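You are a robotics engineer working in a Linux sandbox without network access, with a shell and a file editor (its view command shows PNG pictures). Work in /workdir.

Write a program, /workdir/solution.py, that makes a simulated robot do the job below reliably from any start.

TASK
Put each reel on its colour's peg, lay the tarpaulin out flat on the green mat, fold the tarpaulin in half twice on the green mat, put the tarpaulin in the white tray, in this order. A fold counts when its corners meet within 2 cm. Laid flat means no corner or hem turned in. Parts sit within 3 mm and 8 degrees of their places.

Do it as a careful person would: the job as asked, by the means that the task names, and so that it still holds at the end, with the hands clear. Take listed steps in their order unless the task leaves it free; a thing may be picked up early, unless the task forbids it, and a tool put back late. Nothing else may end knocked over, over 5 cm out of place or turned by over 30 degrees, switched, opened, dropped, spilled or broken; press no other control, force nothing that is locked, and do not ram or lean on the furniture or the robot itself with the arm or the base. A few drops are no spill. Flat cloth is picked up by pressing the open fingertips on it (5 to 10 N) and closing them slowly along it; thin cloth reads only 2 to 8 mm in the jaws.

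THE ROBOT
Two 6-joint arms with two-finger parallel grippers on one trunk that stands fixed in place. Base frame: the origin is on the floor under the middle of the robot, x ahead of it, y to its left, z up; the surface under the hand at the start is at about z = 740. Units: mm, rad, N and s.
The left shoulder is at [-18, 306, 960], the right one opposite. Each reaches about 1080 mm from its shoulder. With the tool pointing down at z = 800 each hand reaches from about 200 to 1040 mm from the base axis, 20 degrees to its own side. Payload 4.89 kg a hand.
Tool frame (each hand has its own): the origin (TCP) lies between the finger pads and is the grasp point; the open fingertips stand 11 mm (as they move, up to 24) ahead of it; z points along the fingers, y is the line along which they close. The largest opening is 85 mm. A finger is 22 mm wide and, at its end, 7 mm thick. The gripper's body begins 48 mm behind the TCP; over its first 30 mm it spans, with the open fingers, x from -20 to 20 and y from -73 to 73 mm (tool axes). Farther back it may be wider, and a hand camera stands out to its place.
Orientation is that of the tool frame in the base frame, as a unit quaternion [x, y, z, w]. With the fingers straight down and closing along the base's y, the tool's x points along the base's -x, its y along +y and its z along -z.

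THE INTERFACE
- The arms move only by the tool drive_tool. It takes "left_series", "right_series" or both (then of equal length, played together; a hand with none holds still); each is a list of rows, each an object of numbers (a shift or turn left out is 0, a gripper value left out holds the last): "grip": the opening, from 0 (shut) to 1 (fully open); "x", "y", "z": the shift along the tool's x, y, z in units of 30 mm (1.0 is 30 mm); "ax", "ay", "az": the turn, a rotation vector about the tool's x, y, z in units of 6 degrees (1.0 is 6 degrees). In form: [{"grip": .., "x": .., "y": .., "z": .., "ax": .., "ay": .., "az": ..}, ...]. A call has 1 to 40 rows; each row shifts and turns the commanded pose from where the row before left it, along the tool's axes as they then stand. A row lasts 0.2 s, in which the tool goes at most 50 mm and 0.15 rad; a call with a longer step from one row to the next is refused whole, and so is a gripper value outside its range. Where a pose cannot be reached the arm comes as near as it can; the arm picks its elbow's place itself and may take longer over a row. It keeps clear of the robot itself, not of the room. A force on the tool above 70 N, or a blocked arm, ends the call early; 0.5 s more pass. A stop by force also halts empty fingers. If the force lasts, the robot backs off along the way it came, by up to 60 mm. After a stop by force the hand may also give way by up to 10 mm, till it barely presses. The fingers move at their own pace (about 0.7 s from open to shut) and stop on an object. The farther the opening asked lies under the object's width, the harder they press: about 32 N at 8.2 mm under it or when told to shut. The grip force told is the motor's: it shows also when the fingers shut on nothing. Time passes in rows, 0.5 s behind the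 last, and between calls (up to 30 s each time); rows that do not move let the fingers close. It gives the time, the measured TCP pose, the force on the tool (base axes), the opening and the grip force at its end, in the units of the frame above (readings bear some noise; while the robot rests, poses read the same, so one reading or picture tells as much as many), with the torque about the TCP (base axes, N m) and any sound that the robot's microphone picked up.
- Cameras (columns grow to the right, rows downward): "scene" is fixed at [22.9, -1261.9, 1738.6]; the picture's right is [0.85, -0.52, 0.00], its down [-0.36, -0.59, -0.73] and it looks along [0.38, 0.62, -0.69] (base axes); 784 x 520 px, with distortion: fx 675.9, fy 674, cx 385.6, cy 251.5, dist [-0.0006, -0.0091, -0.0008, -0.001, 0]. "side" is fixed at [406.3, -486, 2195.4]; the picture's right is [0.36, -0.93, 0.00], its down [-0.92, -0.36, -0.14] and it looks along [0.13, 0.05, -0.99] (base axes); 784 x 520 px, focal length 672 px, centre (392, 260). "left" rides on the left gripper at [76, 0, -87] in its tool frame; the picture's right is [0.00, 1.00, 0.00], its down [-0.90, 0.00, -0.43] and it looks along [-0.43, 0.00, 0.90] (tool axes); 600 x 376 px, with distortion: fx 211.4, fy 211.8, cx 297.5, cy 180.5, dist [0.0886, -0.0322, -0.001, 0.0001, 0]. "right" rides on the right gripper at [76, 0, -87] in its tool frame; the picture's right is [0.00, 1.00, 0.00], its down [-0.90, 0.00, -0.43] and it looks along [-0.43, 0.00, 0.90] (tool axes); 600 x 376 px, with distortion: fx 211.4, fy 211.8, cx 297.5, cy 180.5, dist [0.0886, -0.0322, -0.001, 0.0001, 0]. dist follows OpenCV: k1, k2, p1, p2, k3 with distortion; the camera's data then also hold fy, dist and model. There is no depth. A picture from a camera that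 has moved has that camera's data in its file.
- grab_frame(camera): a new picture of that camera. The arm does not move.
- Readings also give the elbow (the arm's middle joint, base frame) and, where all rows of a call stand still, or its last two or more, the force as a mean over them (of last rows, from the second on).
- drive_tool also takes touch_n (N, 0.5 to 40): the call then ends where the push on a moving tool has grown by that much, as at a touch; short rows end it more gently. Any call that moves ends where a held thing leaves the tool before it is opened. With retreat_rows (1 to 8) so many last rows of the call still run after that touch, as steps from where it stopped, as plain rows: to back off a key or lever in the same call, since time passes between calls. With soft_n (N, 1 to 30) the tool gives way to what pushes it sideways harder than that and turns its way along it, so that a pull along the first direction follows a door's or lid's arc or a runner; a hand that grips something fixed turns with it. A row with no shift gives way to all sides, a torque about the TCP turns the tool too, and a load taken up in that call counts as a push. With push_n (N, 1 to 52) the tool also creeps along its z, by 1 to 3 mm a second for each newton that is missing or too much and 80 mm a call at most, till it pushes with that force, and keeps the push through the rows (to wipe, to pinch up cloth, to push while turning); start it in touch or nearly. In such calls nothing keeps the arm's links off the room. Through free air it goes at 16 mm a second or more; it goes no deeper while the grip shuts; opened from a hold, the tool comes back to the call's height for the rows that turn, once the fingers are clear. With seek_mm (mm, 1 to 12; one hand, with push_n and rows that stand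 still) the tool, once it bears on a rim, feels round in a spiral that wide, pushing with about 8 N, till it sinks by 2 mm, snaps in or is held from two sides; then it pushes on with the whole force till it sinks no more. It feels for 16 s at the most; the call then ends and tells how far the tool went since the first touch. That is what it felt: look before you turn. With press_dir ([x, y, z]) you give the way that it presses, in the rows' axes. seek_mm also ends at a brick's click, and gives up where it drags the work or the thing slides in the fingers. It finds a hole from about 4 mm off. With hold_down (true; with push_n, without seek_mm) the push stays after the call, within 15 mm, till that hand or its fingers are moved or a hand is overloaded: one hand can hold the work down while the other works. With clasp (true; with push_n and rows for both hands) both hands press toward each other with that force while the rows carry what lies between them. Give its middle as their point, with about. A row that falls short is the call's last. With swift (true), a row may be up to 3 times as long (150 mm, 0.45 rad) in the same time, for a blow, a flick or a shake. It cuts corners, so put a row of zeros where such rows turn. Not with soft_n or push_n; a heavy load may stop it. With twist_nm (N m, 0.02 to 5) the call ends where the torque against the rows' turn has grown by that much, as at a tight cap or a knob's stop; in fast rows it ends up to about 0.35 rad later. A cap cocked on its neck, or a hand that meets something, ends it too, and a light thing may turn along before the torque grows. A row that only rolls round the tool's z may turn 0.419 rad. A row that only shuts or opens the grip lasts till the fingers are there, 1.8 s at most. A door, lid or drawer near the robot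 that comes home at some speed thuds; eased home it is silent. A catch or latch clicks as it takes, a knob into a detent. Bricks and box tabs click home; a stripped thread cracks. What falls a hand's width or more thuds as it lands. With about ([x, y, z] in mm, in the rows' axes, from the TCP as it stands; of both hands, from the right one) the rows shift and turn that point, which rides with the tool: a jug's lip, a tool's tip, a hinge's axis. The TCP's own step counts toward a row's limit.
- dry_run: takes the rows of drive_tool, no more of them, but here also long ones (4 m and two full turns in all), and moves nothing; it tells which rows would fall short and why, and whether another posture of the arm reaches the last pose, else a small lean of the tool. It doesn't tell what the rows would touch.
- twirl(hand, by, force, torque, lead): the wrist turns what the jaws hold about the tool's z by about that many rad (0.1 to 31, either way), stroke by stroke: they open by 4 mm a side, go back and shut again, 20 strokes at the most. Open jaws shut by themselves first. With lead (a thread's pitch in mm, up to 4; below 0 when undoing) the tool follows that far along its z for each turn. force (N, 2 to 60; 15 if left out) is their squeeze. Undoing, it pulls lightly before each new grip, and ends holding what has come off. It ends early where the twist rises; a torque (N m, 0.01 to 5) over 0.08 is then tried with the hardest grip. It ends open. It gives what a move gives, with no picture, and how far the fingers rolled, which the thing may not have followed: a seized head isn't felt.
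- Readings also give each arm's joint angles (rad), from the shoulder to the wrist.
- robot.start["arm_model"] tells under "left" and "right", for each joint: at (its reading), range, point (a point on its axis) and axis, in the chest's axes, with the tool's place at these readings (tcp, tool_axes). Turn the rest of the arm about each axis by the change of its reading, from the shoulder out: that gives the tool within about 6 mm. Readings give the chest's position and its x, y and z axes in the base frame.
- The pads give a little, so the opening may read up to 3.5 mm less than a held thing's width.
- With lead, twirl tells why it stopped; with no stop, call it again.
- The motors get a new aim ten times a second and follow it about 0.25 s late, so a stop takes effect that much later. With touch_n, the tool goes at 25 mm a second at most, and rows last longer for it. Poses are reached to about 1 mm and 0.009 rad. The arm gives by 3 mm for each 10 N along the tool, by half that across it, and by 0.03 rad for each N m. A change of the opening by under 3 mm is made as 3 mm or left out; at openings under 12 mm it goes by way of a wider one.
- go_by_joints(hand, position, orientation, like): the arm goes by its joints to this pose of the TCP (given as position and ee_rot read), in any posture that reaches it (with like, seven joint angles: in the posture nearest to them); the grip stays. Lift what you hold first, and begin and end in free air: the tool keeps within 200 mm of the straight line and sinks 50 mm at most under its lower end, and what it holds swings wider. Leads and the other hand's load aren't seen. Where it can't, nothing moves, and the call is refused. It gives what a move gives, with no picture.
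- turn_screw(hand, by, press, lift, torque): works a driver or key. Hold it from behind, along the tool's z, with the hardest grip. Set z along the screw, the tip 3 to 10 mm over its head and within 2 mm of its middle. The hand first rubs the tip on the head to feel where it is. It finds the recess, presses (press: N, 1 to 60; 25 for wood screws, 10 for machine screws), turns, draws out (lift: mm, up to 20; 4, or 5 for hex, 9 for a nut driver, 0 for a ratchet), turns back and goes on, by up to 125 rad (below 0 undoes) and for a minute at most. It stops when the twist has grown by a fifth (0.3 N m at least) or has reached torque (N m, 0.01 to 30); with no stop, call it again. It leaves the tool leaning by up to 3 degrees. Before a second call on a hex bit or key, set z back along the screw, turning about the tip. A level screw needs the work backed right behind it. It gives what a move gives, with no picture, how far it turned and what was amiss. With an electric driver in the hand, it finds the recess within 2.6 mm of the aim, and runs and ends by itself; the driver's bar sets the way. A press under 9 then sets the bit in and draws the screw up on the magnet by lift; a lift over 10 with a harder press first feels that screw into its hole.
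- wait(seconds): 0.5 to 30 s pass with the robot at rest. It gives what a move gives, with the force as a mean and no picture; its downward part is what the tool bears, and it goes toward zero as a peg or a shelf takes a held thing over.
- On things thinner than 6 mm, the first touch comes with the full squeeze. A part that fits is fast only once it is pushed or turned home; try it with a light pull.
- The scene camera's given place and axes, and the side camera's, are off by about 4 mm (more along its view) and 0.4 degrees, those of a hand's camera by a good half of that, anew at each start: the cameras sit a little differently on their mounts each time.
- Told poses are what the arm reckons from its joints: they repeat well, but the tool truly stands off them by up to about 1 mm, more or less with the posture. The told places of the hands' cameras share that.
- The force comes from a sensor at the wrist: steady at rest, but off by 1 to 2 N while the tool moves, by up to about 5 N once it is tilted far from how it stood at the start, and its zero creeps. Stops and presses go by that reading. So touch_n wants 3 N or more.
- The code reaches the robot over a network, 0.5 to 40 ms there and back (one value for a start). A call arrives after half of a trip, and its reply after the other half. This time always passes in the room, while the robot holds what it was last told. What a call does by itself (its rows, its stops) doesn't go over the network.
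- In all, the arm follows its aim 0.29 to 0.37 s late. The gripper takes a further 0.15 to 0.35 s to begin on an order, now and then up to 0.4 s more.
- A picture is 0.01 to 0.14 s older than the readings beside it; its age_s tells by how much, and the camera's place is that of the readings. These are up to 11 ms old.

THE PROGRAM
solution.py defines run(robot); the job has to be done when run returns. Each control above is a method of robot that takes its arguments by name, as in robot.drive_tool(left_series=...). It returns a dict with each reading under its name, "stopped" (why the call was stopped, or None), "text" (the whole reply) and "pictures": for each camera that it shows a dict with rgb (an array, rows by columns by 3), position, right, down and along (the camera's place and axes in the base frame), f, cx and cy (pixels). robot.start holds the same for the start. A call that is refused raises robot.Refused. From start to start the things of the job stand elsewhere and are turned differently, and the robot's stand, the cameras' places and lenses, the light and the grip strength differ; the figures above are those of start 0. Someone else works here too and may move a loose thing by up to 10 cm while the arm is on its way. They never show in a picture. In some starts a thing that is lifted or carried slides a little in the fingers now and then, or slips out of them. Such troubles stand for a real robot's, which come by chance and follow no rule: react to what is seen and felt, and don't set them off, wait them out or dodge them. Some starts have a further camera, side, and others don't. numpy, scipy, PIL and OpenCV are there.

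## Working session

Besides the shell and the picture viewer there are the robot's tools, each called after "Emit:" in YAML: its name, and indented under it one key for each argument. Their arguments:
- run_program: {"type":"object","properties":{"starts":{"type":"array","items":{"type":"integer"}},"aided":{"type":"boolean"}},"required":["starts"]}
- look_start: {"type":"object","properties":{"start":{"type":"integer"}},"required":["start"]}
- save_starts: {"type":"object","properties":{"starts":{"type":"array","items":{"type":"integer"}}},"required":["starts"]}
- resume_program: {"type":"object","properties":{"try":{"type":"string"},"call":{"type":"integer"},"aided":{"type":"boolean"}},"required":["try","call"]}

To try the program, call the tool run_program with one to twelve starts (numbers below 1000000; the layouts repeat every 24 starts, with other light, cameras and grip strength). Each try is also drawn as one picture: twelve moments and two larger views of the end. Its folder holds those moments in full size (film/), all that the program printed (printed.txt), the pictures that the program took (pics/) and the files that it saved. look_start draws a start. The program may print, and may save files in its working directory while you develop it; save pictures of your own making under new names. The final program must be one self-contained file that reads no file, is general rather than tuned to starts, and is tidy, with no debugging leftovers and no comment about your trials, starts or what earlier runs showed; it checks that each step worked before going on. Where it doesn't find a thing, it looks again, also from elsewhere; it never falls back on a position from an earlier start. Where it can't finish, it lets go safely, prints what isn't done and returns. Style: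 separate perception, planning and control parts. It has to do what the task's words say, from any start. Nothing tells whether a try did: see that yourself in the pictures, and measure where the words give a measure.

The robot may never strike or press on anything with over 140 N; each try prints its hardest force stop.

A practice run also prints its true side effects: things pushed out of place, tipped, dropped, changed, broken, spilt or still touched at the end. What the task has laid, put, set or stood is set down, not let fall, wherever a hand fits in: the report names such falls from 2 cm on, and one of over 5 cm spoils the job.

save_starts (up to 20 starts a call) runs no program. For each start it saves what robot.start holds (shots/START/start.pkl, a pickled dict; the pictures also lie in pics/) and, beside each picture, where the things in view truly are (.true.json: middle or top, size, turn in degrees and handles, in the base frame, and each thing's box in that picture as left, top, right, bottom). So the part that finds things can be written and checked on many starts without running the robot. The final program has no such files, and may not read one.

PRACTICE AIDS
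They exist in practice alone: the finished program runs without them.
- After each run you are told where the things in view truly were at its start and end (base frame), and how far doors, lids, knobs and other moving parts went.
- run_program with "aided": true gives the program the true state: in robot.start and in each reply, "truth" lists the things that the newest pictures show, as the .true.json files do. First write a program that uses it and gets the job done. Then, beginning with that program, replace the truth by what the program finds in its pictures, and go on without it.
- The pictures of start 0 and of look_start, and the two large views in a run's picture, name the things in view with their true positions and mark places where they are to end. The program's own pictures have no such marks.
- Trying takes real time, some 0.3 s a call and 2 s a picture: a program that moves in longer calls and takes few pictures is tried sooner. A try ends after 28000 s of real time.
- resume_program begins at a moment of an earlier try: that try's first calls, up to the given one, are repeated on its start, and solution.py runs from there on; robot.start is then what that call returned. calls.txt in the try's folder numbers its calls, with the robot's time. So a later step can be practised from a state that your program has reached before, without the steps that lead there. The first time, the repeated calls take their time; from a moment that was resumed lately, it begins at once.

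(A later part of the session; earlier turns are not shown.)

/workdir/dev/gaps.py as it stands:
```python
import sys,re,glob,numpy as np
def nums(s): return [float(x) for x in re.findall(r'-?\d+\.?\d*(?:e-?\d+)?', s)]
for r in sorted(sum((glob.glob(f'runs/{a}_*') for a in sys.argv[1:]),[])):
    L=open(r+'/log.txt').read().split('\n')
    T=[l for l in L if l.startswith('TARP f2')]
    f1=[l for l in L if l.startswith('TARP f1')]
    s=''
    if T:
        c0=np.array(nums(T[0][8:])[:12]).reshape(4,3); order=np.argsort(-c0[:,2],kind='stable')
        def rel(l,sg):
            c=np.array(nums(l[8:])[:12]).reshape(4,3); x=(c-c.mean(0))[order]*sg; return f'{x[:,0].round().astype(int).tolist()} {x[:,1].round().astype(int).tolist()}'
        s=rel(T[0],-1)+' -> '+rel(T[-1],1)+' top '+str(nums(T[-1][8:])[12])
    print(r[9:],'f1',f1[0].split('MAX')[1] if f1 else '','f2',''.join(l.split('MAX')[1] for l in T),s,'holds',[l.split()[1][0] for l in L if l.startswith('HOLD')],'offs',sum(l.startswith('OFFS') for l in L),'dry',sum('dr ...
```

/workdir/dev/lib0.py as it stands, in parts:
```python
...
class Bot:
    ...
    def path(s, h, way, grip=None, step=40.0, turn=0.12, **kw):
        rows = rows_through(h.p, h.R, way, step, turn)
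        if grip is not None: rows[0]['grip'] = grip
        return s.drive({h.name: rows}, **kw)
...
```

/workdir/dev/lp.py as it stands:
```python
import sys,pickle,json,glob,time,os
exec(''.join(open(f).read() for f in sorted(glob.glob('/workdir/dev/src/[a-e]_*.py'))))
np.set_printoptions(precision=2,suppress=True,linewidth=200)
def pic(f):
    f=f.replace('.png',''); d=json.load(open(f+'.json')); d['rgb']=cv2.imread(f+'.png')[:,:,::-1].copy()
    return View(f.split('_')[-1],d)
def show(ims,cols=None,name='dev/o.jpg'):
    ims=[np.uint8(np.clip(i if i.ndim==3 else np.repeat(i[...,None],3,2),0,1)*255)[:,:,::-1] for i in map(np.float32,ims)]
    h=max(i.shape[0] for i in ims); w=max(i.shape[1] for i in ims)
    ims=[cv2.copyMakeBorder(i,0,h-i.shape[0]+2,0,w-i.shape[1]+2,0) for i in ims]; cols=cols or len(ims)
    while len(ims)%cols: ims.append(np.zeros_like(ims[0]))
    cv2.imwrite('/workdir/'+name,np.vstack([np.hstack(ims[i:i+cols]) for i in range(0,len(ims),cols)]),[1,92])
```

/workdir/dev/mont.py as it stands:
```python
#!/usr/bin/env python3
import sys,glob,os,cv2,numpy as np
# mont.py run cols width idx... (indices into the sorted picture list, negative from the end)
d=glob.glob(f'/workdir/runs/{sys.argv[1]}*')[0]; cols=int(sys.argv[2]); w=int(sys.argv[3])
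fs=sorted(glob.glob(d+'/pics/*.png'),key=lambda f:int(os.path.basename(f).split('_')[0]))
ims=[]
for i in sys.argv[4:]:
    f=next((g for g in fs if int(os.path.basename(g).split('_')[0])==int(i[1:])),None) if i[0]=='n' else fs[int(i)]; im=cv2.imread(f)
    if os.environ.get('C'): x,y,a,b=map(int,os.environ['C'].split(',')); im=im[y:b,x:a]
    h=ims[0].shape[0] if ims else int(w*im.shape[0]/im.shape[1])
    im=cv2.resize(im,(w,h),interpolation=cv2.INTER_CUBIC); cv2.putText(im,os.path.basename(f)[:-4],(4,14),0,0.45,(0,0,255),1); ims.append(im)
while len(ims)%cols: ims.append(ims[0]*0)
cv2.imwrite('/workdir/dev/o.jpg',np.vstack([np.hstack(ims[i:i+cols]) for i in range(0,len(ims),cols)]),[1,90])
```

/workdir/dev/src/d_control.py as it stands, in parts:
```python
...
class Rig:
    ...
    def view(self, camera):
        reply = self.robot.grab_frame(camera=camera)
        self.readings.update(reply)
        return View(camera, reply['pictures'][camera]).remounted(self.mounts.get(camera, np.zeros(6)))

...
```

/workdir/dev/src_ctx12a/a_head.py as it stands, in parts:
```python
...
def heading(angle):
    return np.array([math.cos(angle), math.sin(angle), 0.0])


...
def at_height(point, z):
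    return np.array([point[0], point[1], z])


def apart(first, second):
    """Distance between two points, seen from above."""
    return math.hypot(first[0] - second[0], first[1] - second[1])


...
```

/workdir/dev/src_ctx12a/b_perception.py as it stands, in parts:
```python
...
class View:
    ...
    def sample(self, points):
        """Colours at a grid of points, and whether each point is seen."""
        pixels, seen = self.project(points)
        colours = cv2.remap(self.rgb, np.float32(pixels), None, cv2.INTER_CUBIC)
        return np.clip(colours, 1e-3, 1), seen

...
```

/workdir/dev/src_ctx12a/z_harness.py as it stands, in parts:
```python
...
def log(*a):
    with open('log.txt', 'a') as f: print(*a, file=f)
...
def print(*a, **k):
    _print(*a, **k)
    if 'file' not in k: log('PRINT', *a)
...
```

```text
truly, at the start (base frame, mm): red strap reel middle [715.0, -22.0, 755.0], turned -157.0 degrees; yellow strap reel middle [448.0, 1.0, 755.0], turned 14.0 degrees; green strap reel middle [564.0, 137.0, 755.0], turned -129.0 degrees; black strap reel middle [570.0, 60.0, 755.0], turned -123.0 degrees; tarpaulin middle [517.0, 470.0, 741.0], its own corners [[692.0, 598.0, 719.0], [354.0, 599.0, 764.0], [335.0, 341.0, 741.0], [695.0, 341.0, 744.0]], 100% lying open; green mat top [560.0, 140.0, 742.0], turned -90.0 degrees; white tray top [603.0, -195.0, 745.0], turned -90.0 degrees; white tray middle [565.0, -195.0, 758.0], turned -90.0 degrees; bearing packet middle [590.0, -355.0, 749.0], turned -96.0 degrees; spare servo middle [482.0, -355.0, 750.0], turned -82.0 degrees; spares box left side middle [564.0, -437.0, 741.0], turned to -0.0 degrees (shut 90.0, open 0.0); spares box left front ear middle [475.0, -437.0, 741.0], turned to -0.0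 degrees (shut 90.0, open 0.0); spares box left back ear middle [652.0, -437.0, 741.0], turned to 0.0 degrees (shut 90.0, open 0.0)
truly, at the end (base frame, mm): red strap reel middle [439.0, -122.0, 758.0], turned -157.0 degrees; yellow strap reel middle [440.0, -170.0, 758.0], turned 15.0 degrees; green strap reel middle [440.0, -221.0, 758.0], turned -129.0 degrees; black strap reel middle [440.0, -270.0, 758.0], turned -123.0 degrees; tarpaulin middle [603.0, -194.0, 751.0], its own corners [[551.0, -109.0, 751.0], [549.0, -115.0, 753.0], [540.0, -113.0, 746.0], [555.0, -114.0, 746.0]], 25% lying open; green mat top [560.0, 140.0, 742.0], turned -90.0 degrees; white tray top [603.0, -195.0, 745.0], turned -90.0 degrees; spares box left front ear middle [475.0, -437.0, 741.0], turned to -0.0 degrees (shut 90.0, open 0.0); spare servo middle [482.0, -355.0, 750.0], turned -82.0 degrees; spares box front wall middle [475.0, -550.0, 741.0], turned to -0.0 degrees (shut 90.0, open 0.0); spares box wall top middle [445.0, -550.0, 741.0], turned to -0.0 degrees (shut 90.0, open 0.0); spares box left side middle [564.0, -437.0, 741.0], turned to -0.0 degrees (shut 90.0, open 0.0); spares box inner wall middle [416.0, -550.0, 741.0], turned to -0.0 degrees (shut 90.0, open 0.0); spares box middle [564.0, -550.0, 741.0], turned -90.0 degrees; bearing packet middle [590.0, -355.0, 749.0], turned -96.0 degrees; spares box left back ear middle [652.0, -437.0, 741.0], turned to 0.0 degrees (shut 90.0, open 0.0)
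truly, parts that move: spares box left side turns from 90 (shut) to 0 (open) degrees: -0 at the start, -0 to -0 on the way, -0 at the end; spares box left front ear turns from 90 (shut) to 0 (open) degrees: -0 at the start, -0 to -0 on the way, -0 at the end; spares box left back ear turns from 90 (shut) to 0 (open) degrees: 0 at the start, 0 to 0 on the way, 0 at the end; spares box inner wall turns from 90 (shut) to 0 (open) degrees: -0 at the start, -0 to -0 on the way, -0 at the end; spares box wall top turns from 90 (shut) to 0 (open) degrees: -0 at the start, -0 to -0 on the way, -0 at the end; spares box front wall turns from 90 (shut) to 0 (open) degrees: -0 at the start, -0 to -0 on the way, -0 at the end; spares box left lid wing turns from 90 (shut) to 0 (open) degrees: 0 at the start, 0 to 0 on the way, 0 at the end; spares box right front ear turns from 90 (shut) to 0 (open) degrees: -0 at the start, -0 to -0 on the way, -0 at the end
Done.

start 1029: the program ran to its end; ended at 133 s after 77 calls; force stops 0; side effects: none; picture: runs/055_start1029/film.png
truly, at the start (base frame, mm): red strap reel middle [685.0, 157.0, 755.0], turned 100.0 degrees; yellow strap reel middle [770.0, 88.0, 755.0], turned 55.0 degrees; green strap reel middle [631.0, 41.0, 755.0], turned 151.0 degrees; black strap reel middle [597.0, 253.0, 755.0], turned -154.0 degrees; tarpaulin middle [658.0, 505.0, 741.0], its own corners [[846.0, 643.0, 735.0], [486.0, 645.0, 735.0], [476.0, 376.0, 735.0], [836.0, 374.0, 743.0]], 100% lying open; green mat top [710.0, 190.0, 742.0], turned -90.0 degrees; white tray top [753.0, -145.0, 745.0], turned -90.0 degrees; white tray middle [715.0, -145.0, 758.0], turned -90.0 degrees; spare servo middle [632.0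, -305.0, 750.0], turned -82.0 degrees; bearing packet middle [740.0, -305.0, 749.0], turned -96.0 degrees; spares box left front ear middle [625.0, -387.0, 741.0], turned to -0.0 degrees (shut 90.0, open 0.0); spares box left side middle [714.0, -387.0, 741.0], turned to -0.0 degrees (shut 90.0, open 0.0)
truly, at the end (base frame, mm): red strap reel middle [685.0, 157.0, 755.0], turned 100.0 degrees; yellow strap reel middle [770.0, 88.0, 755.0], turned 55.0 degrees; green strap reel middle [631.0, 41.0, 755.0], turned 151.0 degrees; black strap reel middle [561.0, -58.0, 760.0], turned -90.0 degrees; tarpaulin middle [658.0, 505.0, 741.0], its own corners [[846.0, 643.0, 735.0], [486.0, 645.0, 735.0], [476.0, 376.0, 735.0], [836.0, 374.0, 743.0]], 100% lying open; green mat top [710.0, 190.0, 742.0], turned -90.0 degrees; white tray top [746.0, -145.0, 745.0], turned -91.0 degrees; spare servo middle [632.0, -305.0, 750.0], turned -82.0 degrees; white tray middle [708.0, -144.0, 758.0], turned -91.0 degrees; spares box left front ear middle [625.0, -387.0, 741.0], turned to -0.0 degrees (shut 90.0, open 0.0)
truly, parts that move: spares box left front ear turns from 90 (shut) to 0 (open) degrees: -0 at the start, -0 to -0 on the way, -0 at the end; spares box left side turns from 90 (shut) to 0 (open) degrees: -0 at the start, -0 to -0 on the way, -0 at the end; spares box inner wall turns from 90 (shut) to 0 (open) degrees: -0 at the start, -0 to -0 on the way, -0 at the end; spares box wall top turns from 90 (shut) to 0 (open) degrees: -0 at the start, -0 to -0 on the way, -0 at the end; spares box front wall turns from 90 (shut) to 0 (open) degrees: -0 at the start, -0 to -0 on the way, -0 at the end; spares box left back ear turns from 90 (shut) to 0 (open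) degrees: 0 at the start, 0 to 0 on the way, 0 at the end; spares box left lid wing turns from 90 (shut) to 0 (open) degrees: 0 at the start, 0 to 0 on the way, 0 at the end; spares box right front ear turns from 90 (shut) to 0 (open) degrees: -0 at the start, -0 to -0 on the way, -0 at the end
The black reel: it is no longer where it was seen.
The black reel: stopped in row 17 (left hand): the held thing left the tool; the commanded pose is now the measured one.
The black reel: the fingers missed it.
The black reel: stopped in row 1 (right hand): the held thing left the tool; the commanded pose is now the measured one.
The black reel: the fingers cannot get round it.
The black reel: the fingers cannot get round it.
The black reel: the fingers cannot get round it.
The black reel: the fingers cannot get round it.
Stopped: the black reel could not be put on its peg.
Not done: the black reel on its peg; the green reel on its peg; the yellow reel on its peg; the red reel on its peg; laying the tarpaulin out; the first fold; the second fold; the tarpaulin in the tray.
```

```bash
cd /workdir; python3 dev/gaps.py 055 | cut -c1-200; grep -h CALIB runs/055_start{960,984,1008,1032}/log.txt | cut -c1-100; grep -v "dry" runs/055_start1029/log.txt | sed -n '24,200p' | cut -c1-200
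```

```text
start1008 f1  15.3 f2  14.4 14.4 15.8 [2, 2, 2, -6] [-2, 2, 6, -6] -> [-3, 1, 7, -4] [-4, -4, -2, 9] top 764.0 holds ['T', 'T'] offs 1 dry 4 ['Done.']
start1010 f1  13.1 f2  9.9 10.0 9.5 12.1 [1, 2, -5, 2] [4, -4, 2, -2] -> [2, 0, -6, 5] [4, -4, 2, -3] top 774.0 holds ['T', 'T'] offs 2 dry 4 ['Done.']
start1013 f1  9.2 f2  11.0 10.4 10.0 15.9 [-1, 0, -3, 5] [4, -2, 2, -4] -> [-3, -3, -4, 11] [4, -2, 1, -3] top 766.0 holds ['T', 'T'] offs 2 dry 4 ['Done.']
start1019 f1  11.0 f2  12.7 13.3 12.9 16.2 [-4, 0, -4, 8] [0, -6, 5, 2] -> [-4, -3, -3, 11] [0, -6, 4, 2] top 766.0 holds ['T', 'T'] offs 1 dry 4 ['Done.']
start1022 f1  10.4 f2  11.1 10.3 12.6 15.0 [4, 2, -7, 0] [3, -2, 2, -2] -> [2, 0, -9, 6] [4, -2, 0, -1] top 772.0 holds ['T', 'T'] offs 2 dry 4 ['Done.']
start1029 f1  f2   holds [] offs 0 dry 0 []
start1032 f1  13.1 f2  15.0 14.5 15.2 [-6, -2, 4, 3] [0, 3, 5, -8] -> [-1, 2, 6, -8] [0, -1, -3, 3] top 764.0 holds ['T', 'T'] offs 3 dry 4 ['Done.']
start960 f1  13.0 f2  17.7 17.7 17.3 [-6, -2, 2, 5] [2, 3, 4, -10] -> [3, 4, 5, -12] [3, 2, -4, -2] top 762.0 holds ['T', 'T'] offs 1 dry 4 ['Done.']
start972 f1  11.4 f2  10.2 10.7 12.1 13.4 [0, 1, -4, 4] [-3, -1, 5, 0] -> [-1, 1, -6, 6] [-4, -2, 6, 0] top 763.0 holds ['T', 'T'] offs 1 dry 4 ['Done.']
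start978 f1  13.0 f2  9.4 10.4 9.7 9.9 [-2, 0, -2, 5] [2, -6, 4, 0] -> [-2, -2, -2, 6] [4, -6, 4, -2] top 765.0 holds ['T', 'T'] offs 2 dry 4 ['Done.']
start984 f1  14.1 f2  17.3 16.2 15.2 [-5, -1, 5, 2] [-3, 1, 7, -6] -> [-2, -1, 9, -5] [1, -3, -2, 4] top 764.0 holds ['T', 'T'] offs 1 dry 4 ['Done.']
start996 f1  10.0 f2  10.1 10.1 10.9 13.9 [-3, 0, -2, 4] [-3, 1, 4, -1] -> [-4, -2, -4, 9] [-3, 0, 4, -1] top 765.0 holds ['T', 'T'] offs 2 dry 4 ['Done.']
CALIB left [-0.6  0.1 -6.2  0.7 -3.8  0.4] {'black': array([ 262.7, -642.5]), 'green': array([ 297.4
CALIB right [-0.1  0.1  6.1  0.6 -3.1  3.2] {'black': array([ 262.8, -644.1]), 'green': array([ 297.
CALIB left [ 0.4 -0.9  2.9 -2.6 -5.5  1.7] {'black': array([ 263.6, -643. ]), 'green': array([ 298.1
CALIB right [ 0.8  2.4  4.7  0.5 -1.4 -2.9] {'black': array([ 262. , -641.5]), 'green': array([ 296.
CALIB left [ 0.8  1.9 -0.4 -0.7 -5.4  1.6] {'black': array([ 264.1, -642.7]), 'green': array([ 298.6
CALIB right [0.9 0.9 2.1 2.6 0.4 1.5] {'black': array([ 261.9, -640.3]), 'green': array([ 296.5, -60
CALIB left [ 0.2  3.2 -2.2  2.7 -0.1 -0.9] {'black': array([ 261.5, -643.1]), 'green': array([ 296.2
CALIB right [-0.1  0.8  3.6 -1.7 -3.5  0.1] {'black': array([ 262.7, -641.8]), 'green': array([ 297.
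SURVEY mat [[710. 185.] 0.0 [330. 410.]] limit 417 bay [[ 752.1 -146.7] 0.0 [240. 198.]] tray [[ 714.1 -146.7] 0.0 [330. 210.]] {'black': array([595.5, 251.3]), 'yellow': array([771.8,  83.2]), 'green
  #21 t44.3 r70 36 rows {} ('l', [595.9, 327.6, 826.4], [-0.1, -0.3, 0.3], 85.1) 
  #22 grab left
  #23 t45.9 r73 3 rows {} ('l', [487.8, 308.7, 825.5], [-0.3, 0.1, 0.5], 85.1) 
  #24 grab left
  #25 t47.4 r76 3 rows {} ('l', [406.7, 289.8, 825.9], [0.2, 0.1, 0.0], 85.1) 
  #26 grab left
PRINT The black reel: it is no longer where it was seen.
  #27 t50.8 r81 12 rows {} ('l', [696.4, 54.5, 1124.8], [-0.1, 0.2, -0.1], 85.1) 
  #28 grab left
  #29 t54.1 r87 12 rows {} ('l', [566.3, 262.5, 825.9], [0.2, 0.0, 0.5], 85.1) 
  #30 grab left
TAKE left [566.5 183.6 771. ] 90.0 true [[567.0, 183.0, 755.0]]
  #31 t55.2 r89 2 rows {} ('l', [566.5, 183.1, 816.9], [-0.5, 0.0, 0.2], 50.5) 
  #32 t57.8 r91 4 rows {'touch_n': 8} ('l', [566.3, 183.7, 771.5], [0.1, -0.4, 0.5], 50.5) 
  #33 t59.9 r95 1 rows {} ('l', [566.3, 183.7, 771.6], [-0.4, -0.6, 1.1], 28.7) 
  #34 t61.2 r97 3 rows {} ('l', [566.8, 184.5, 818.1], [0.0, -0.3, -0.4], 28.7) 
  #35 t65.1 r102 18 rows {} ('l', [588.6, -121.0, 818.0], [-0.1, 0.1, -0.4], 21.1) STOP stopped in row 17 (left hand): the held thing left the tool; the commanded pose is now the measured one
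PRINT The black reel: stopped in row 17 (left hand): the held thing left the tool; the commanded pose is now the measured one.
  #36 t66.0 r104 1 rows {} ('l', [588.2, -121.2, 828.2], [-0.2, 0.1, -0.3], 21.1) ('r', [469.9, -397.3, 1041.1], [0.0, 0.3, -1.0], 85.1) 
  #37 t69.0 r107 12 rows {} ('l', [697.2, 54.4, 1125.5], [0.3, -0.2, 0.1], 84.8) 
  #38 grab left
  #39 t72.5 r111 12 rows {} ('r', [629.4, -23.4, 825.5], [0.7, 0.8, -0.8], 85.1) 
  #40 grab right
RESCUE black [[571.4 -70.9] 0.0 [29. 29.]] True
TAKE right [577.5 -74.4 775.5] 150.0 true [[571.0, -72.0, 760.0]]
  #41 t76.4 r117 15 rows {} ('r', [578.2, -75.7, 823.2], [0.9, 1.2, -0.6], 35.3) 
  #42 t78.8 r119 4 rows {'touch_n': 8} ('r', [577.7, -74.6, 788.0], [-0.1, -0.8, 0.8], 35.3) STOP stopped in row 4 (right hand): the force on the tool changed by as much as was asked; the commanded po
  #43 t81.5 r123 1 rows {} ('r', [577.9, -72.3, 791.2], [2.1, 2.4, 0.9], 22.1) STOP stopped in row 1 (right hand): the held thing left the tool; the commanded pose is now the measured one
  #44 t82.8 r125 1 rows {} ('r', [577.4, -72.8, 790.6], [-0.2, 0.8, 0.2], 35.3) 
  #45 t84.0 r126 3 rows {} ('r', [578.0, -75.1, 835.6], [-0.3, 0.1, -0.9], 35.3) 
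PRINT The black reel: the fingers missed it.
  #46 t87.7 r130 15 rows {} ('r', [399.7, -191.2, 1039.7], [1.1, 1.0, -1.6], 85.1) 
  #47 t88.6 r130 1 rows {} ('l', [696.4, 55.2, 1124.5], [-0.3, 0.0, 0.6], 84.8) 
  #48 grab left
  #49 t91.3 r135 9 rows {} ('r', [633.3, -22.2, 826.6], [0.4, 0.2, -1.2], 85.1) 
  #50 grab right
RESCUE black [[573.6 -63.8] 0.0 [29. 29.]] True
TAKE right [578.6 -68.7 775.5] 135.0 true [[572.0, -66.0, 759.0]]
  #51 t95.4 r141 15 rows {} ('r', [579.0, -68.3, 821.8], [-0.2, 0.9, -1.1], 35.3) 
  #52 t97.8 r143 4 rows {'touch_n': 8} ('r', [578.4, -69.2, 784.8], [-0.2, 0.5, 1.2], 35.3) STOP stopped in row 4 (right hand): the force on the tool changed by as much as was asked; the commanded pos
  #53 t99.3 r146 1 rows {} ('r', [578.8, -69.9, 787.4], [-1.4, -4.0, 4.6], 26.1) 
  #54 t100.6 r148 3 rows {} ('r', [578.7, -68.2, 829.5], [1.0, 0.0, -3.9], 25.1) 
  #55 t101.3 r149 16 rows {} ('r', [578.8, -54.9, 829.4], [-0.2, 0.4, -0.6], 21.1) STOP stopped in row 1 (right hand): the held thing left the tool; the commanded pose is now the measured one
PRINT The black reel: stopped in row 1 (right hand): the held thing left the tool; the commanded pose is now the measured one.
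  #56 t104.4 r152 12 rows {} ('r', [395.3, -184.2, 1040.4], [0.4, 1.1, -1.3], 85.1) 
  #57 t105.3 r154 1 rows {} ('l', [696.9, 54.9, 1125.4], [0.3, -0.2, -0.2], 84.8) 
  #58 grab left
  #59 t107.9 r158 9 rows {} ('r', [621.6, -14.8, 824.9], [0.7, 0.5, -0.3], 85.1) 
  #60 grab right
RESCUE black [[563.2 -56.6] 0.0 [29. 29.]] False
PRINT The black reel: the fingers cannot get round it.
  #61 t110.9 r163 9 rows {} ('r', [393.2, -182.4, 1038.7], [0.2, 0.5, -0.5], 85.1) 
  #62 t112.0 r165 1 rows {} ('l', [696.3, 55.0, 1124.1], [0.0, -0.1, 0.1], 84.8) 
  #63 grab left
  #64 t114.7 r169 9 rows {} ('r', [620.0, -12.6, 825.0], [0.3, 1.2, -1.0], 85.1) 
  #65 grab right
RESCUE black [[562.5 -56.5] 87.0 [29. 29.]] False
PRINT The black reel: the fingers cannot get round it.
  #66 t117.4 r174 9 rows {} ('r', [391.1, -179.3, 1039.4], [0.0, 0.6, -0.7], 85.1) 
  #67 t118.3 r176 1 rows {} ('l', [696.8, 54.8, 1125.3], [-0.4, 0.2, 0.1], 84.8) 
  #68 grab left
  #69 t121.0 r180 9 rows {} ('r', [621.1, -12.9, 826.4], [0.3, 1.0, -1.6], 85.1) 
  #70 grab right
RESCUE black [[562.1 -56.7] 87.0 [29. 29.]] False
PRINT The black reel: the fingers cannot get round it.
  #71 t123.7 r185 9 rows {} ('r', [390.4, -180.2, 1037.9], [0.7, 0.2, -0.7], 85.1) 
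  #72 t124.6 r187 1 rows {} ('l', [696.8, 54.6, 1124.8], [-0.1, 0.1, 0.1], 84.8) 
  #73 grab left
  #74 t127.3 r192 9 rows {} ('r', [621.2, -12.9, 825.8], [0.4, 0.0, -0.2], 85.1) 
  #75 grab right
RESCUE black [[562.4 -56.6] 87.0 [29. 29.]] False
PRINT The black reel: the fingers cannot get round it.
PRINT Stopped: the black reel could not be put on its peg.
PRINT Not done: the black reel on its peg; the green reel on its peg; the yellow reel on its peg; the red reel on its peg; laying the tarpaulin out; the first fold; the second fold; the tarpaulin in t
  #76 t130.0 r196 9 rows {} ('l', [415.9, 215.3, 1039.0], [-0.2, 0.3, 0.1], 84.8) 
  #77 t132.5 r199 9 rows {} ('r', [391.8, -179.4, 1041.1], [0.9, 0.7, -0.8], 85.1) 
END 04:02:43 132.5
```

```bash
cd /workdir; ls runs/055_start1029/pics/*.png | tr '\n' ' ' | sed 's#runs/055_start1029/pics/##g'; C=150,0,450,220 python3 dev/mont.py 055_start1029 3 600 n40 n50 n60
```

```text
000_left.png 000_right.png 000_scene.png 000_side.png 004_left.png 007_right.png 009_right.png 012_right.png 014_right.png 018_left.png 021_left.png 023_left.png 026_left.png 029_left.png 031_left.png 033_left.png 036_left.png 038_left.png 048_left.png 051_right.png 061_left.png 064_right.png 074_left.png 076_right.png 080_left.png 082_right.png 086_left.png 088_right.png 092_left.png 094_right.png [ WARN:0@0.012] global loadsave.cpp:275 findDecoder imread_(''): can't open/read file: check file path/integrity
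Traceback (most recent call last):
  File "/workdir/dev/mont.py", line 9, in <module>
    if os.environ.get('C'): x,y,a,b=map(int,os.environ['C'].split(',')); im=im[y:b,x:a]
                                                                            ~~^^^^^^^^^
TypeError: 'NoneType' object is not subscriptable
```

View /workdir/dev/o.jpg

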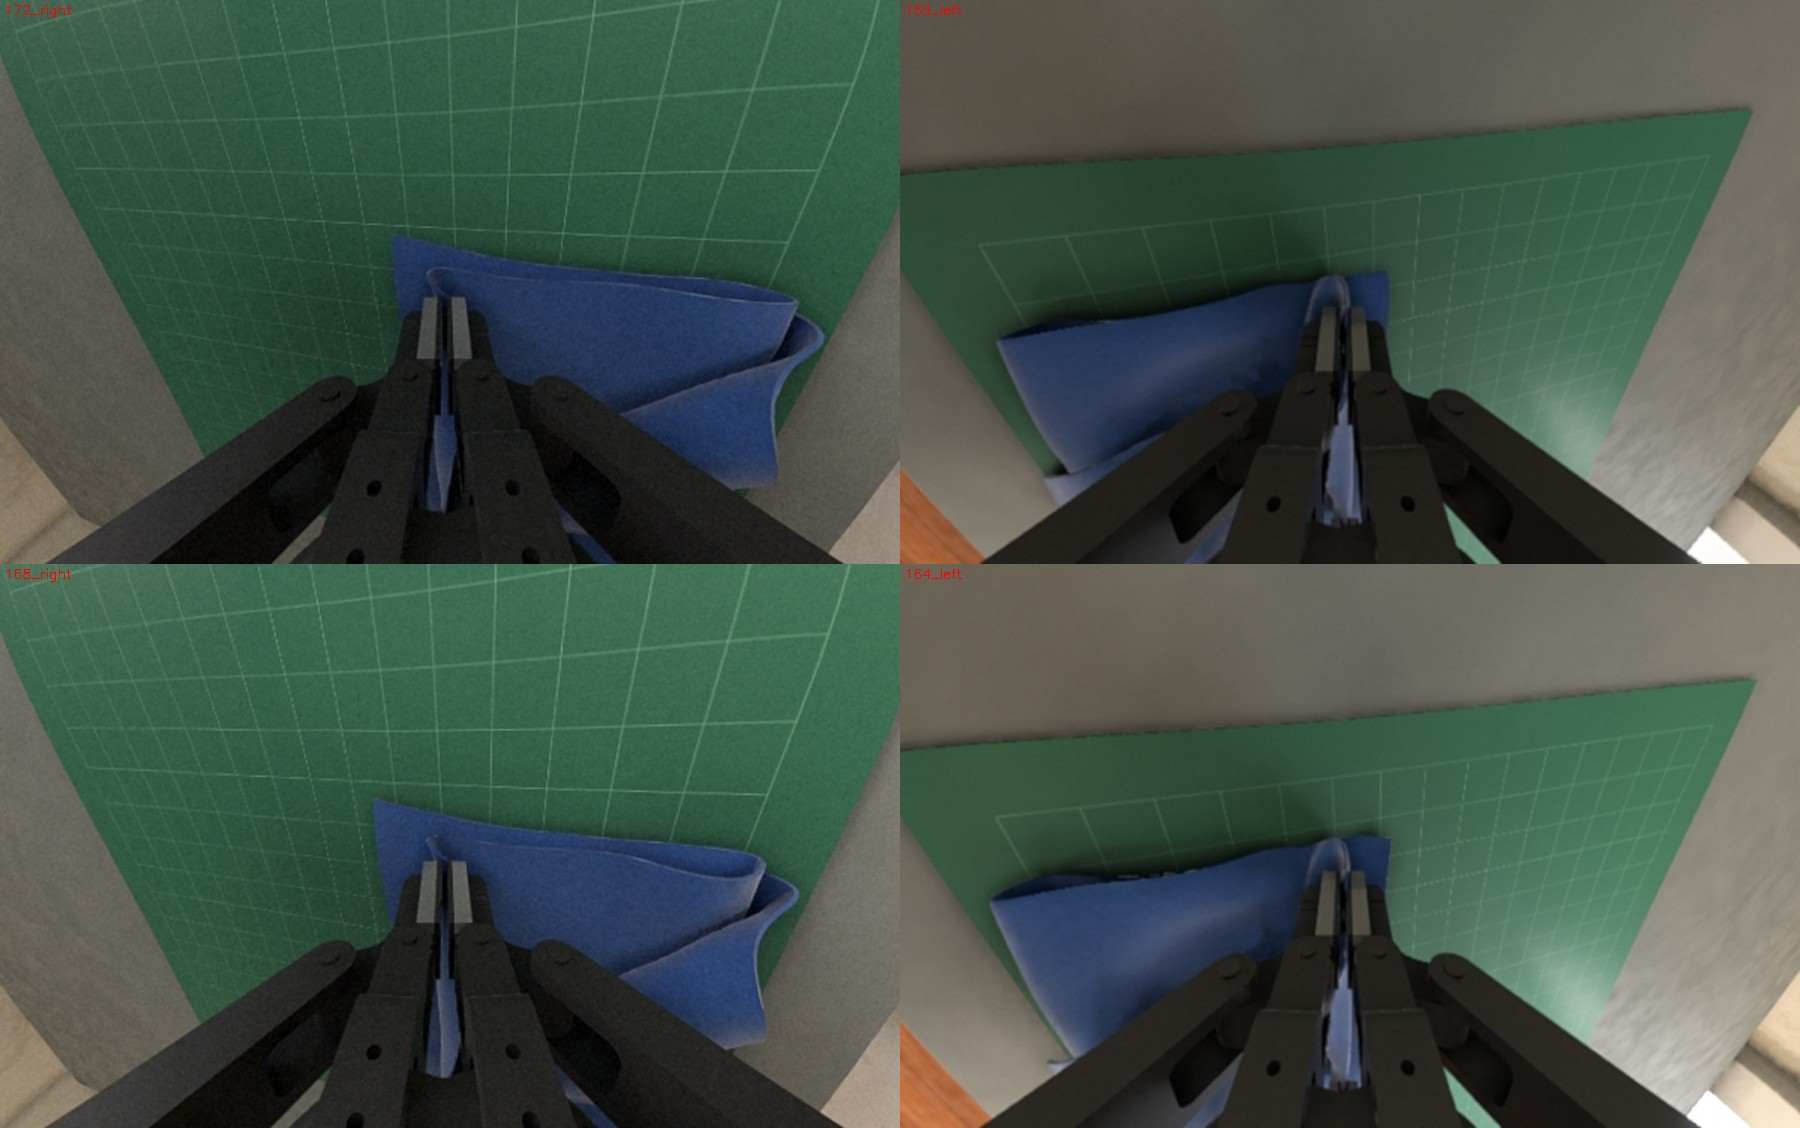

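```bash
cd /workdir; C=150,0,450,220 python3 dev/mont.py 055_start1029 3 500 n51 n64 n76
```

```text
(no output)
```

View /workdir/dev/o.jpg

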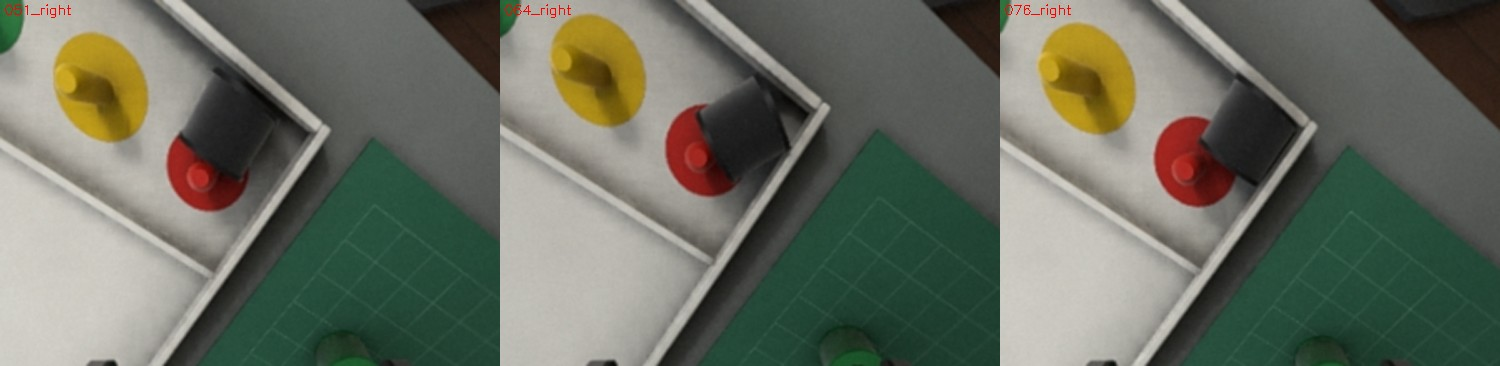

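```bash
cd /workdir; cat dev/v4.py; cat > dev/t42.py <<'E'
exec(open('/workdir/dev/lp.py').read())
def fc(view, guess, radius):
    angles = np.linspace(0, 2 * math.pi, 72, endpoint=False)
    spokes = np.array([heading(angle) for angle in angles])
    centre = guess
    for slack in (6.0, 2.5):
        radii = np.arange(radius - slack, radius + slack, 0.1)
        points = centre + spokes[:, None] * radii[None, :, None]
        colours, seen = view.sample(points)
        edges = np.linalg.norm(gaussian_filter1d(colours, 6, axis=1, order=1, mode='nearest'), axis=-1)
        rim = points[np.arange(len(angles)), edges.argmax(1)][seen.all(1)]
        if len(rim) < 50: return None
        fit = least_squares(lambda c, rim=rim: np.linalg.norm(rim[:, :2] - c[:2], axis=1) - c[2], [*centre[:2], radius], loss='cauchy', f_scale=0.3)
        centre = at_height(fit.x, guess[2])
    return (abs(fit.fun) < 0.7).sum(), (abs(fit.fun) < 0.3).sum(), round(fit.x[2],1), centre
import re
def nums(s): return [float(x) for x in re.findall(r'-?\d+\.?\d*(?:e-?\d+)?', s)]
ims=[];rows=[]
for d in sorted(glob.glob('runs/0[345]*')):
    if not os.path.exists(d+'/log.txt'): continue
    L=open(d+'/log.txt').read().split('\n')
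    calls=[l.split() for l in open(d+'/calls.txt')]
    grabs=sorted([f for f in glob.glob(d+'/pics/*.png') if not os.path.basename(f).startswith('000')],key=lambda f:int(os.path.basename(f).split('_')[0]))
    g=-1
    for i,l in enumerate(L):
        if ' grab ' in l: g+=1
        if l.startswith('TAKE') and 'true [[' in l and g<len(grabs) and (' grab ' in L[i-1] or L[i-1].startswith('RESCUE')):
            t=np.array(nums(l.split('true')[1])[:3]); v=pic(grabs[g])
            if apart(v.position,t)>90: continue
            r=fc(v,at_height(t,768 if t[2]<757.5 else 771),14.5)
            up=not L[i-1].startswith('RESCUE') or L[i-1].endswith('True')
            rows.append((d[5:],os.path.basename(grabs[g]),t[2],up,L[i-1].startswith('RESCUE'),r and r[:3]))
pickle.dump(rows,open('/tmp/rows.pkl','wb'))
n=[r for r in rows if not r[4] and r[5]]
print(len(n),np.percentile([r[5] for r in n],[0,1,5,50,100],axis=0))
for r in rows:
    if r[4]: print(r)
E
python3 dev/t42.py
```

```text
def variant(k): return {}
class Dropped(Exception): pass
_rng = np.random.default_rng()
_seat0 = Job.seat
def _seat(job, colour, plan):
    if not job.drops: return _seat0(job, colour, plan)
    job.drops -= 1
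    rig = job.rig; peg = at_height(job.pegs[colour], TRAY_FLOOR_Z); hand = plan.hand
    over = reel_pose(at_height(peg, REEL_CARRY_Z), plan.place_axes); cam = camera_over(peg, over)
    s = _rng.uniform(-0.8, 1.4); back = unit(rig.pose(hand).p - cam.p); way = -back if s < 0 else unit(over.p - cam.p)
    p = cam.p - s * 120 * back if s < 0 else cam.p + min(s, 1) * (over.p - cam.p)
    p = p + at_height(_rng.normal(0, 1.5, 2), 0); run_on = 20 * way * (s < 0.9)
    rig.travel({hand: Pose(p - run_on, over.R)})
    rig.follow({hand: [Pose(p + 0.5 * run_on, over.R)]}, 10, opening=45)
    rig.hold_still([hand], 5); rig.rise([hand]); rig.view('scene')
    t = rig.robot.thing(colour + ' strap reel')
    log('DROP', colour, round(s, 2), None if t is None else (job.tray.outline.local(np.array(t['centre'], float)) - job.tray.outline.local(peg), t['centre'][2]), 'call', rig.robot.n)
    raise Dropped()
Job.seat = _seat
def experiment(robot):
    job = Job(robot); job.survey()
    for colour in COLOURS:
        job.drops = 2
        while True:
            try:
                job.put_on_peg(colour); log('ONPEG', colour); break
            except Dropped:
                job.reels.pop(colour, None)
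            except Failed as f:
                log('GAVEUP', colour, f); job.reels.pop(colour, None); break
    job.let_go()
_after(Job, 'sits_on_peg', lambda j, r, c: log('SITS', c, r))
421 [[64.  57.  14. ]
 [67.  63.2 14.1]
 [69.  66.  14.1]
 [72.  72.  14.5]
 [72.  72.  15.2]]
('038_start242', '058_left.png', np.float64(760.0), False, True, (np.int64(30), np.int64(17), np.float64(15.1)))
('038_start242', '073_left.png', np.float64(760.0), False, True, (np.int64(40), np.int64(22), np.float64(15.0)))
('038_start242', '087_left.png', np.float64(760.0), False, True, (np.int64(35), np.int64(20), np.float64(15.2)))
('038_start242', '102_left.png', np.float64(760.0), False, True, (np.int64(33), np.int64(22), np.float64(15.0)))
('039_start48', '028_right.png', np.float64(755.0), True, True, (np.int64(70), np.int64(69), np.float64(14.0)))
('039_start48', '042_right.png', np.float64(755.0), True, True, (np.int64(68), np.int64(67), np.float64(14.0)))
('039_start48', '055_right.png', np.float64(755.0), True, True, (np.int64(71), np.int64(65), np.float64(14.0)))
('039_start48', '069_right.png', np.float64(755.0), True, True, (np.int64(69), np.int64(66), np.float64(14.0)))
('039_start48', '082_right.png', np.float64(755.0), True, True, (np.int64(71), np.int64(69), np.float64(14.0)))
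('039_start48', '096_right.png', np.float64(755.0), True, True, (np.int64(70), np.int64(66), np.float64(14.1)))
('039_start48', '109_right.png', np.float64(755.0), True, True, (np.int64(70), np.int64(66), np.float64(14.0)))
('039_start48', '122_right.png', np.float64(755.0), True, True, (np.int64(69), np.int64(64), np.float64(14.0)))
('039_start48', '147_right.png', np.float64(773.0), False, True, (np.int64(35), np.int64(19), np.float64(14.8)))
('039_start49', '039_left.png', np.float64(760.0), True, True, (np.int64(34), np.int64(15), np.float64(15.1)))
('039_start49', '053_left.png', np.float64(756.0), False, True, (np.int64(32), np.int64(15), np.float64(13.6)))
('039_start52', '042_left.png', np.float64(760.0), False, True, (np.int64(31), np.int64(18), np.float64(14.1)))
('039_start52', '100_left.png', np.float64(758.0), True, True, (np.int64(66), np.int64(63), np.float64(14.1)))
('039_start52', '168_left.png', np.float64(757.0), False, True, (np.int64(33), np.int64(16), np.float64(13.5)))
('039_start56', '041_left.png', np.float64(758.0), True, True, (np.int64(71), np.int64(70), np.float64(14.7)))
('039_start56', '051_left.png', np.float64(758.0), True, True, (np.int64(72), np.int64(71), np.float64(14.7)))
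('039_start56', '061_left.png', np.float64(758.0), True, True, (np.int64(72), np.int64(72), np.float64(14.6)))
('039_start56', '071_left.png', np.float64(758.0), True, True, (np.int64(71), np.int64(69), np.float64(14.7)))
('039_start56', '081_left.png', np.float64(758.0), True, True, (np.int64(72), np.int64(72), np.float64(14.6)))
('039_start56', '091_left.png', np.float64(758.0), True, True, (np.int64(72), np.int64(71), np.float64(14.6)))
('039_start56', '100_left.png', np.float64(758.0), True, True, (np.int64(72), np.int64(68), np.float64(14.7)))
('039_start56', '147_left.png', np.float64(757.0), False, True, (np.int64(35), np.int64(15), np.float64(14.2)))
('039_start59', '042_left.png', np.float64(759.0), False, True, (np.int64(27), np.int64(20), np.float64(13.6)))
('039_start59', '115_left.png', np.float64(756.0), False, True, (np.int64(31), np.int64(15), np.float64(13.5)))
('039_start59', '157_left.png', np.float64(759.0), False, True, (np.int64(33), np.int64(20), np.float64(13.3)))
('039_start61', '041_left.png', np.float64(758.0), True, True, (np.int64(70), np.int64(70), np.float64(14.3)))
('039_start61', '051_left.png', np.float64(758.0), True, True, (np.int64(70), np.int64(70), np.float64(14.3)))
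('039_start61', '096_left.png', np.float64(756.0), False, True, (np.int64(33), np.int64(12), np.float64(13.8)))
('044_start967', '107_left.png', np.float64(760.0), False, True, (np.int64(37), np.int64(22), np.float64(13.6)))
('045_start0', '059_right.png', np.float64(760.0), False, True, (np.int64(35), np.int64(18), np.float64(14.0)))
('045_start0', '140_right.png', np.float64(758.0), True, True, (np.int64(72), np.int64(72), np.float64(14.1)))
('045_start0', '166_right.png', np.float64(760.0), False, True, (np.int64(35), np.int64(20), np.float64(14.2)))
('045_start0', '219_right.png', np.float64(758.0), True, True, (np.int64(64), np.int64(51), np.float64(14.8)))
('045_start1', '044_left.png', np.float64(760.0), False, True, (np.int64(32), np.int64(16), np.float64(14.5)))
('045_start1', '087_left.png', np.float64(758.0), True, True, (np.int64(71), np.int64(70), np.float64(14.5)))
('045_start1', '112_left.png', np.float64(760.0), False, True, (np.int64(36), np.int64(16), np.float64(14.0)))
('045_start10', '099_left.png', np.float64(757.0), False, True, (np.int64(35), np.int64(14), np.float64(13.6)))
('045_start10', '155_left.png', np.float64(773.0), True, True, (np.int64(41), np.int64(21), np.float64(14.7)))
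('045_start10', '170_left.png', np.float64(757.0), False, True, (np.int64(36), np.int64(18), np.float64(13.7)))
('045_start10', '197_left.png', np.float64(758.0), True, True, (np.int64(72), np.int64(72), np.float64(14.3)))
('045_start10', '250_left.png', np.float64(760.0), False, True, (np.int64(30), np.int64(13), np.float64(14.0)))
('045_start13', '045_left.png', np.float64(760.0), False, True, (np.int64(38), np.int64(18), np.float64(13.6)))
('045_start13', '055_left.png', np.float64(760.0), False, True, (np.int64(34), np.int64(19), np.float64(13.6)))
('045_start13', '086_left.png', np.float64(758.0), True, True, (np.int64(72), np.int64(72), np.float64(15.0)))
('045_start13', '131_left.png', np.float64(760.0), False, True, (np.int64(38), np.int64(18), np.float64(13.9)))
('045_start13', '171_left.png', np.float64(760.0), False, True, (np.int64(36), np.int64(17), np.float64(14.3)))
('045_start13', '223_left.png', np.float64(758.0), True, True, (np.int64(72), np.int64(71), np.float64(14.4)))
('045_start19', '044_left.png', np.float64(758.0), True, True, (np.int64(72), np.int64(72), np.float64(14.8)))
('045_start19', '073_left.png', np.float64(763.0), True, True, (np.int64(44), np.int64(36), np.float64(16.1)))
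('045_start19', '117_left.png', np.float64(760.0), False, True, (np.int64(27), np.int64(13), np.float64(14.1)))
('045_start19', '135_left.png', np.float64(757.0), False, True, (np.int64(36), np.int64(17), np.float64(13.6)))
('045_start19', '175_left.png', np.float64(755.0), True, True, (np.int64(66), np.int64(61), np.float64(14.3)))
('045_start2', '044_left.png', np.float64(760.0), False, True, (np.int64(30), np.int64(19), np.float64(13.9)))
('045_start2', '119_left.png', np.float64(760.0), False, True, (np.int64(34), np.int64(18), np.float64(13.6)))
('045_start21', '043_left.png', np.float64(773.0), True, True, (np.int64(44), np.int64(30), np.float64(14.3)))
('045_start21', '072_left.png', np.float64(758.0), True, True, (np.int64(66), np.int64(62), np.float64(14.2)))
('045_start21', '144_left.png', np.float64(755.0), True, True, (np.int64(69), np.int64(68), np.float64(14.3)))
('045_start21', '184_left.png', np.float64(759.0), False, True, (np.int64(32), np.int64(18), np.float64(14.1)))
('045_start4', '044_left.png', np.float64(760.0), False, True, (np.int64(31), np.int64(15), np.float64(14.2)))
('045_start4', '075_left.png', np.float64(758.0), True, True, (np.int64(61), np.int64(56), np.float64(14.4)))
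('045_start4', '101_left.png', np.float64(757.0), False, True, (np.int64(29), np.int64(16), np.float64(14.6)))
('045_start4', '156_left.png', np.float64(760.0), False, True, (np.int64(33), np.int64(22), np.float64(14.1)))
('045_start5', '045_left.png', np.float64(758.0), True, True, (np.int64(72), np.int64(72), np.float64(14.4)))
('045_start5', '118_left.png', np.float64(763.0), True, True, (np.int64(45), np.int64(34), np.float64(15.0)))
('045_start8', '043_left.png', np.float64(758.0), True, True, (np.int64(72), np.int64(72), np.float64(14.6)))
('045_start8', '072_left.png', np.float64(760.0), False, True, (np.int64(34), np.int64(17), np.float64(13.8)))
('045_start8', '132_left.png', np.float64(757.0), False, True, (np.int64(36), np.int64(18), np.float64(13.8)))
('045_start8', '168_left.png', np.float64(773.0), True, True, (np.int64(35), np.int64(19), np.float64(15.1)))
('045_start8', '182_left.png', np.float64(756.0), False, True, (np.int64(33), np.int64(19), np.float64(13.7)))
('045_start8', '225_left.png', np.float64(760.0), False, True, (np.int64(37), np.int64(17), np.float64(13.9)))
('045_start8', '251_left.png', np.float64(758.0), True, True, (np.int64(72), np.int64(72), np.float64(14.6)))
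('046_start977', '059_left.png', np.float64(757.0), False, True, (np.int64(34), np.int64(14), np.float64(14.3)))
('046_start977', '098_left.png', np.float64(756.0), False, True, (np.int64(35), np.int64(14), np.float64(14.3)))
('046_start979', '042_left.png', np.float64(764.0), False, True, (np.int64(40), np.int64(29), np.float64(16.4)))
('046_start979', '071_left.png', np.float64(758.0), True, True, (np.int64(69), np.int64(66), np.float64(14.1)))
('053_start978', '063_left.png', np.float64(760.0), False, True, (np.int64(34), np.int64(19), np.float64(13.7)))
('053_start978', '074_left.png', np.float64(756.0), False, True, (np.int64(30), np.int64(16), np.float64(14.3)))
('053_start978', '088_left.png', np.float64(756.0), False, True, (np.int64(35), np.int64(16), np.float64(13.5)))
('054_start254', '043_left.png', np.float64(760.0), False, True, (np.int64(36), np.int64(19), np.float64(14.0)))
('054_start254', '053_left.png', np.float64(759.0), False, True, (np.int64(35), np.int64(24), np.float64(14.9)))
('054_start254', '066_left.png', np.float64(757.0), False, True, (np.int64(35), np.int64(19), np.float64(14.8)))
('054_start978', '043_left.png', np.float64(756.0), False, True, (np.int64(31), np.int64(15), np.float64(14.0)))
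('054_start979', '043_left.png', np.float64(758.0), True, True, (np.int64(72), np.int64(72), np.float64(14.7)))
('055_start1013', '041_left.png', np.float64(760.0), False, True, (np.int64(31), np.int64(18), np.float64(13.9)))
('055_start1029', '051_right.png', np.float64(760.0), True, True, (np.int64(41), np.int64(23), np.float64(15.6)))
('055_start1029', '064_right.png', np.float64(759.0), True, True, (np.int64(44), np.int64(25), np.float64(15.7)))
```

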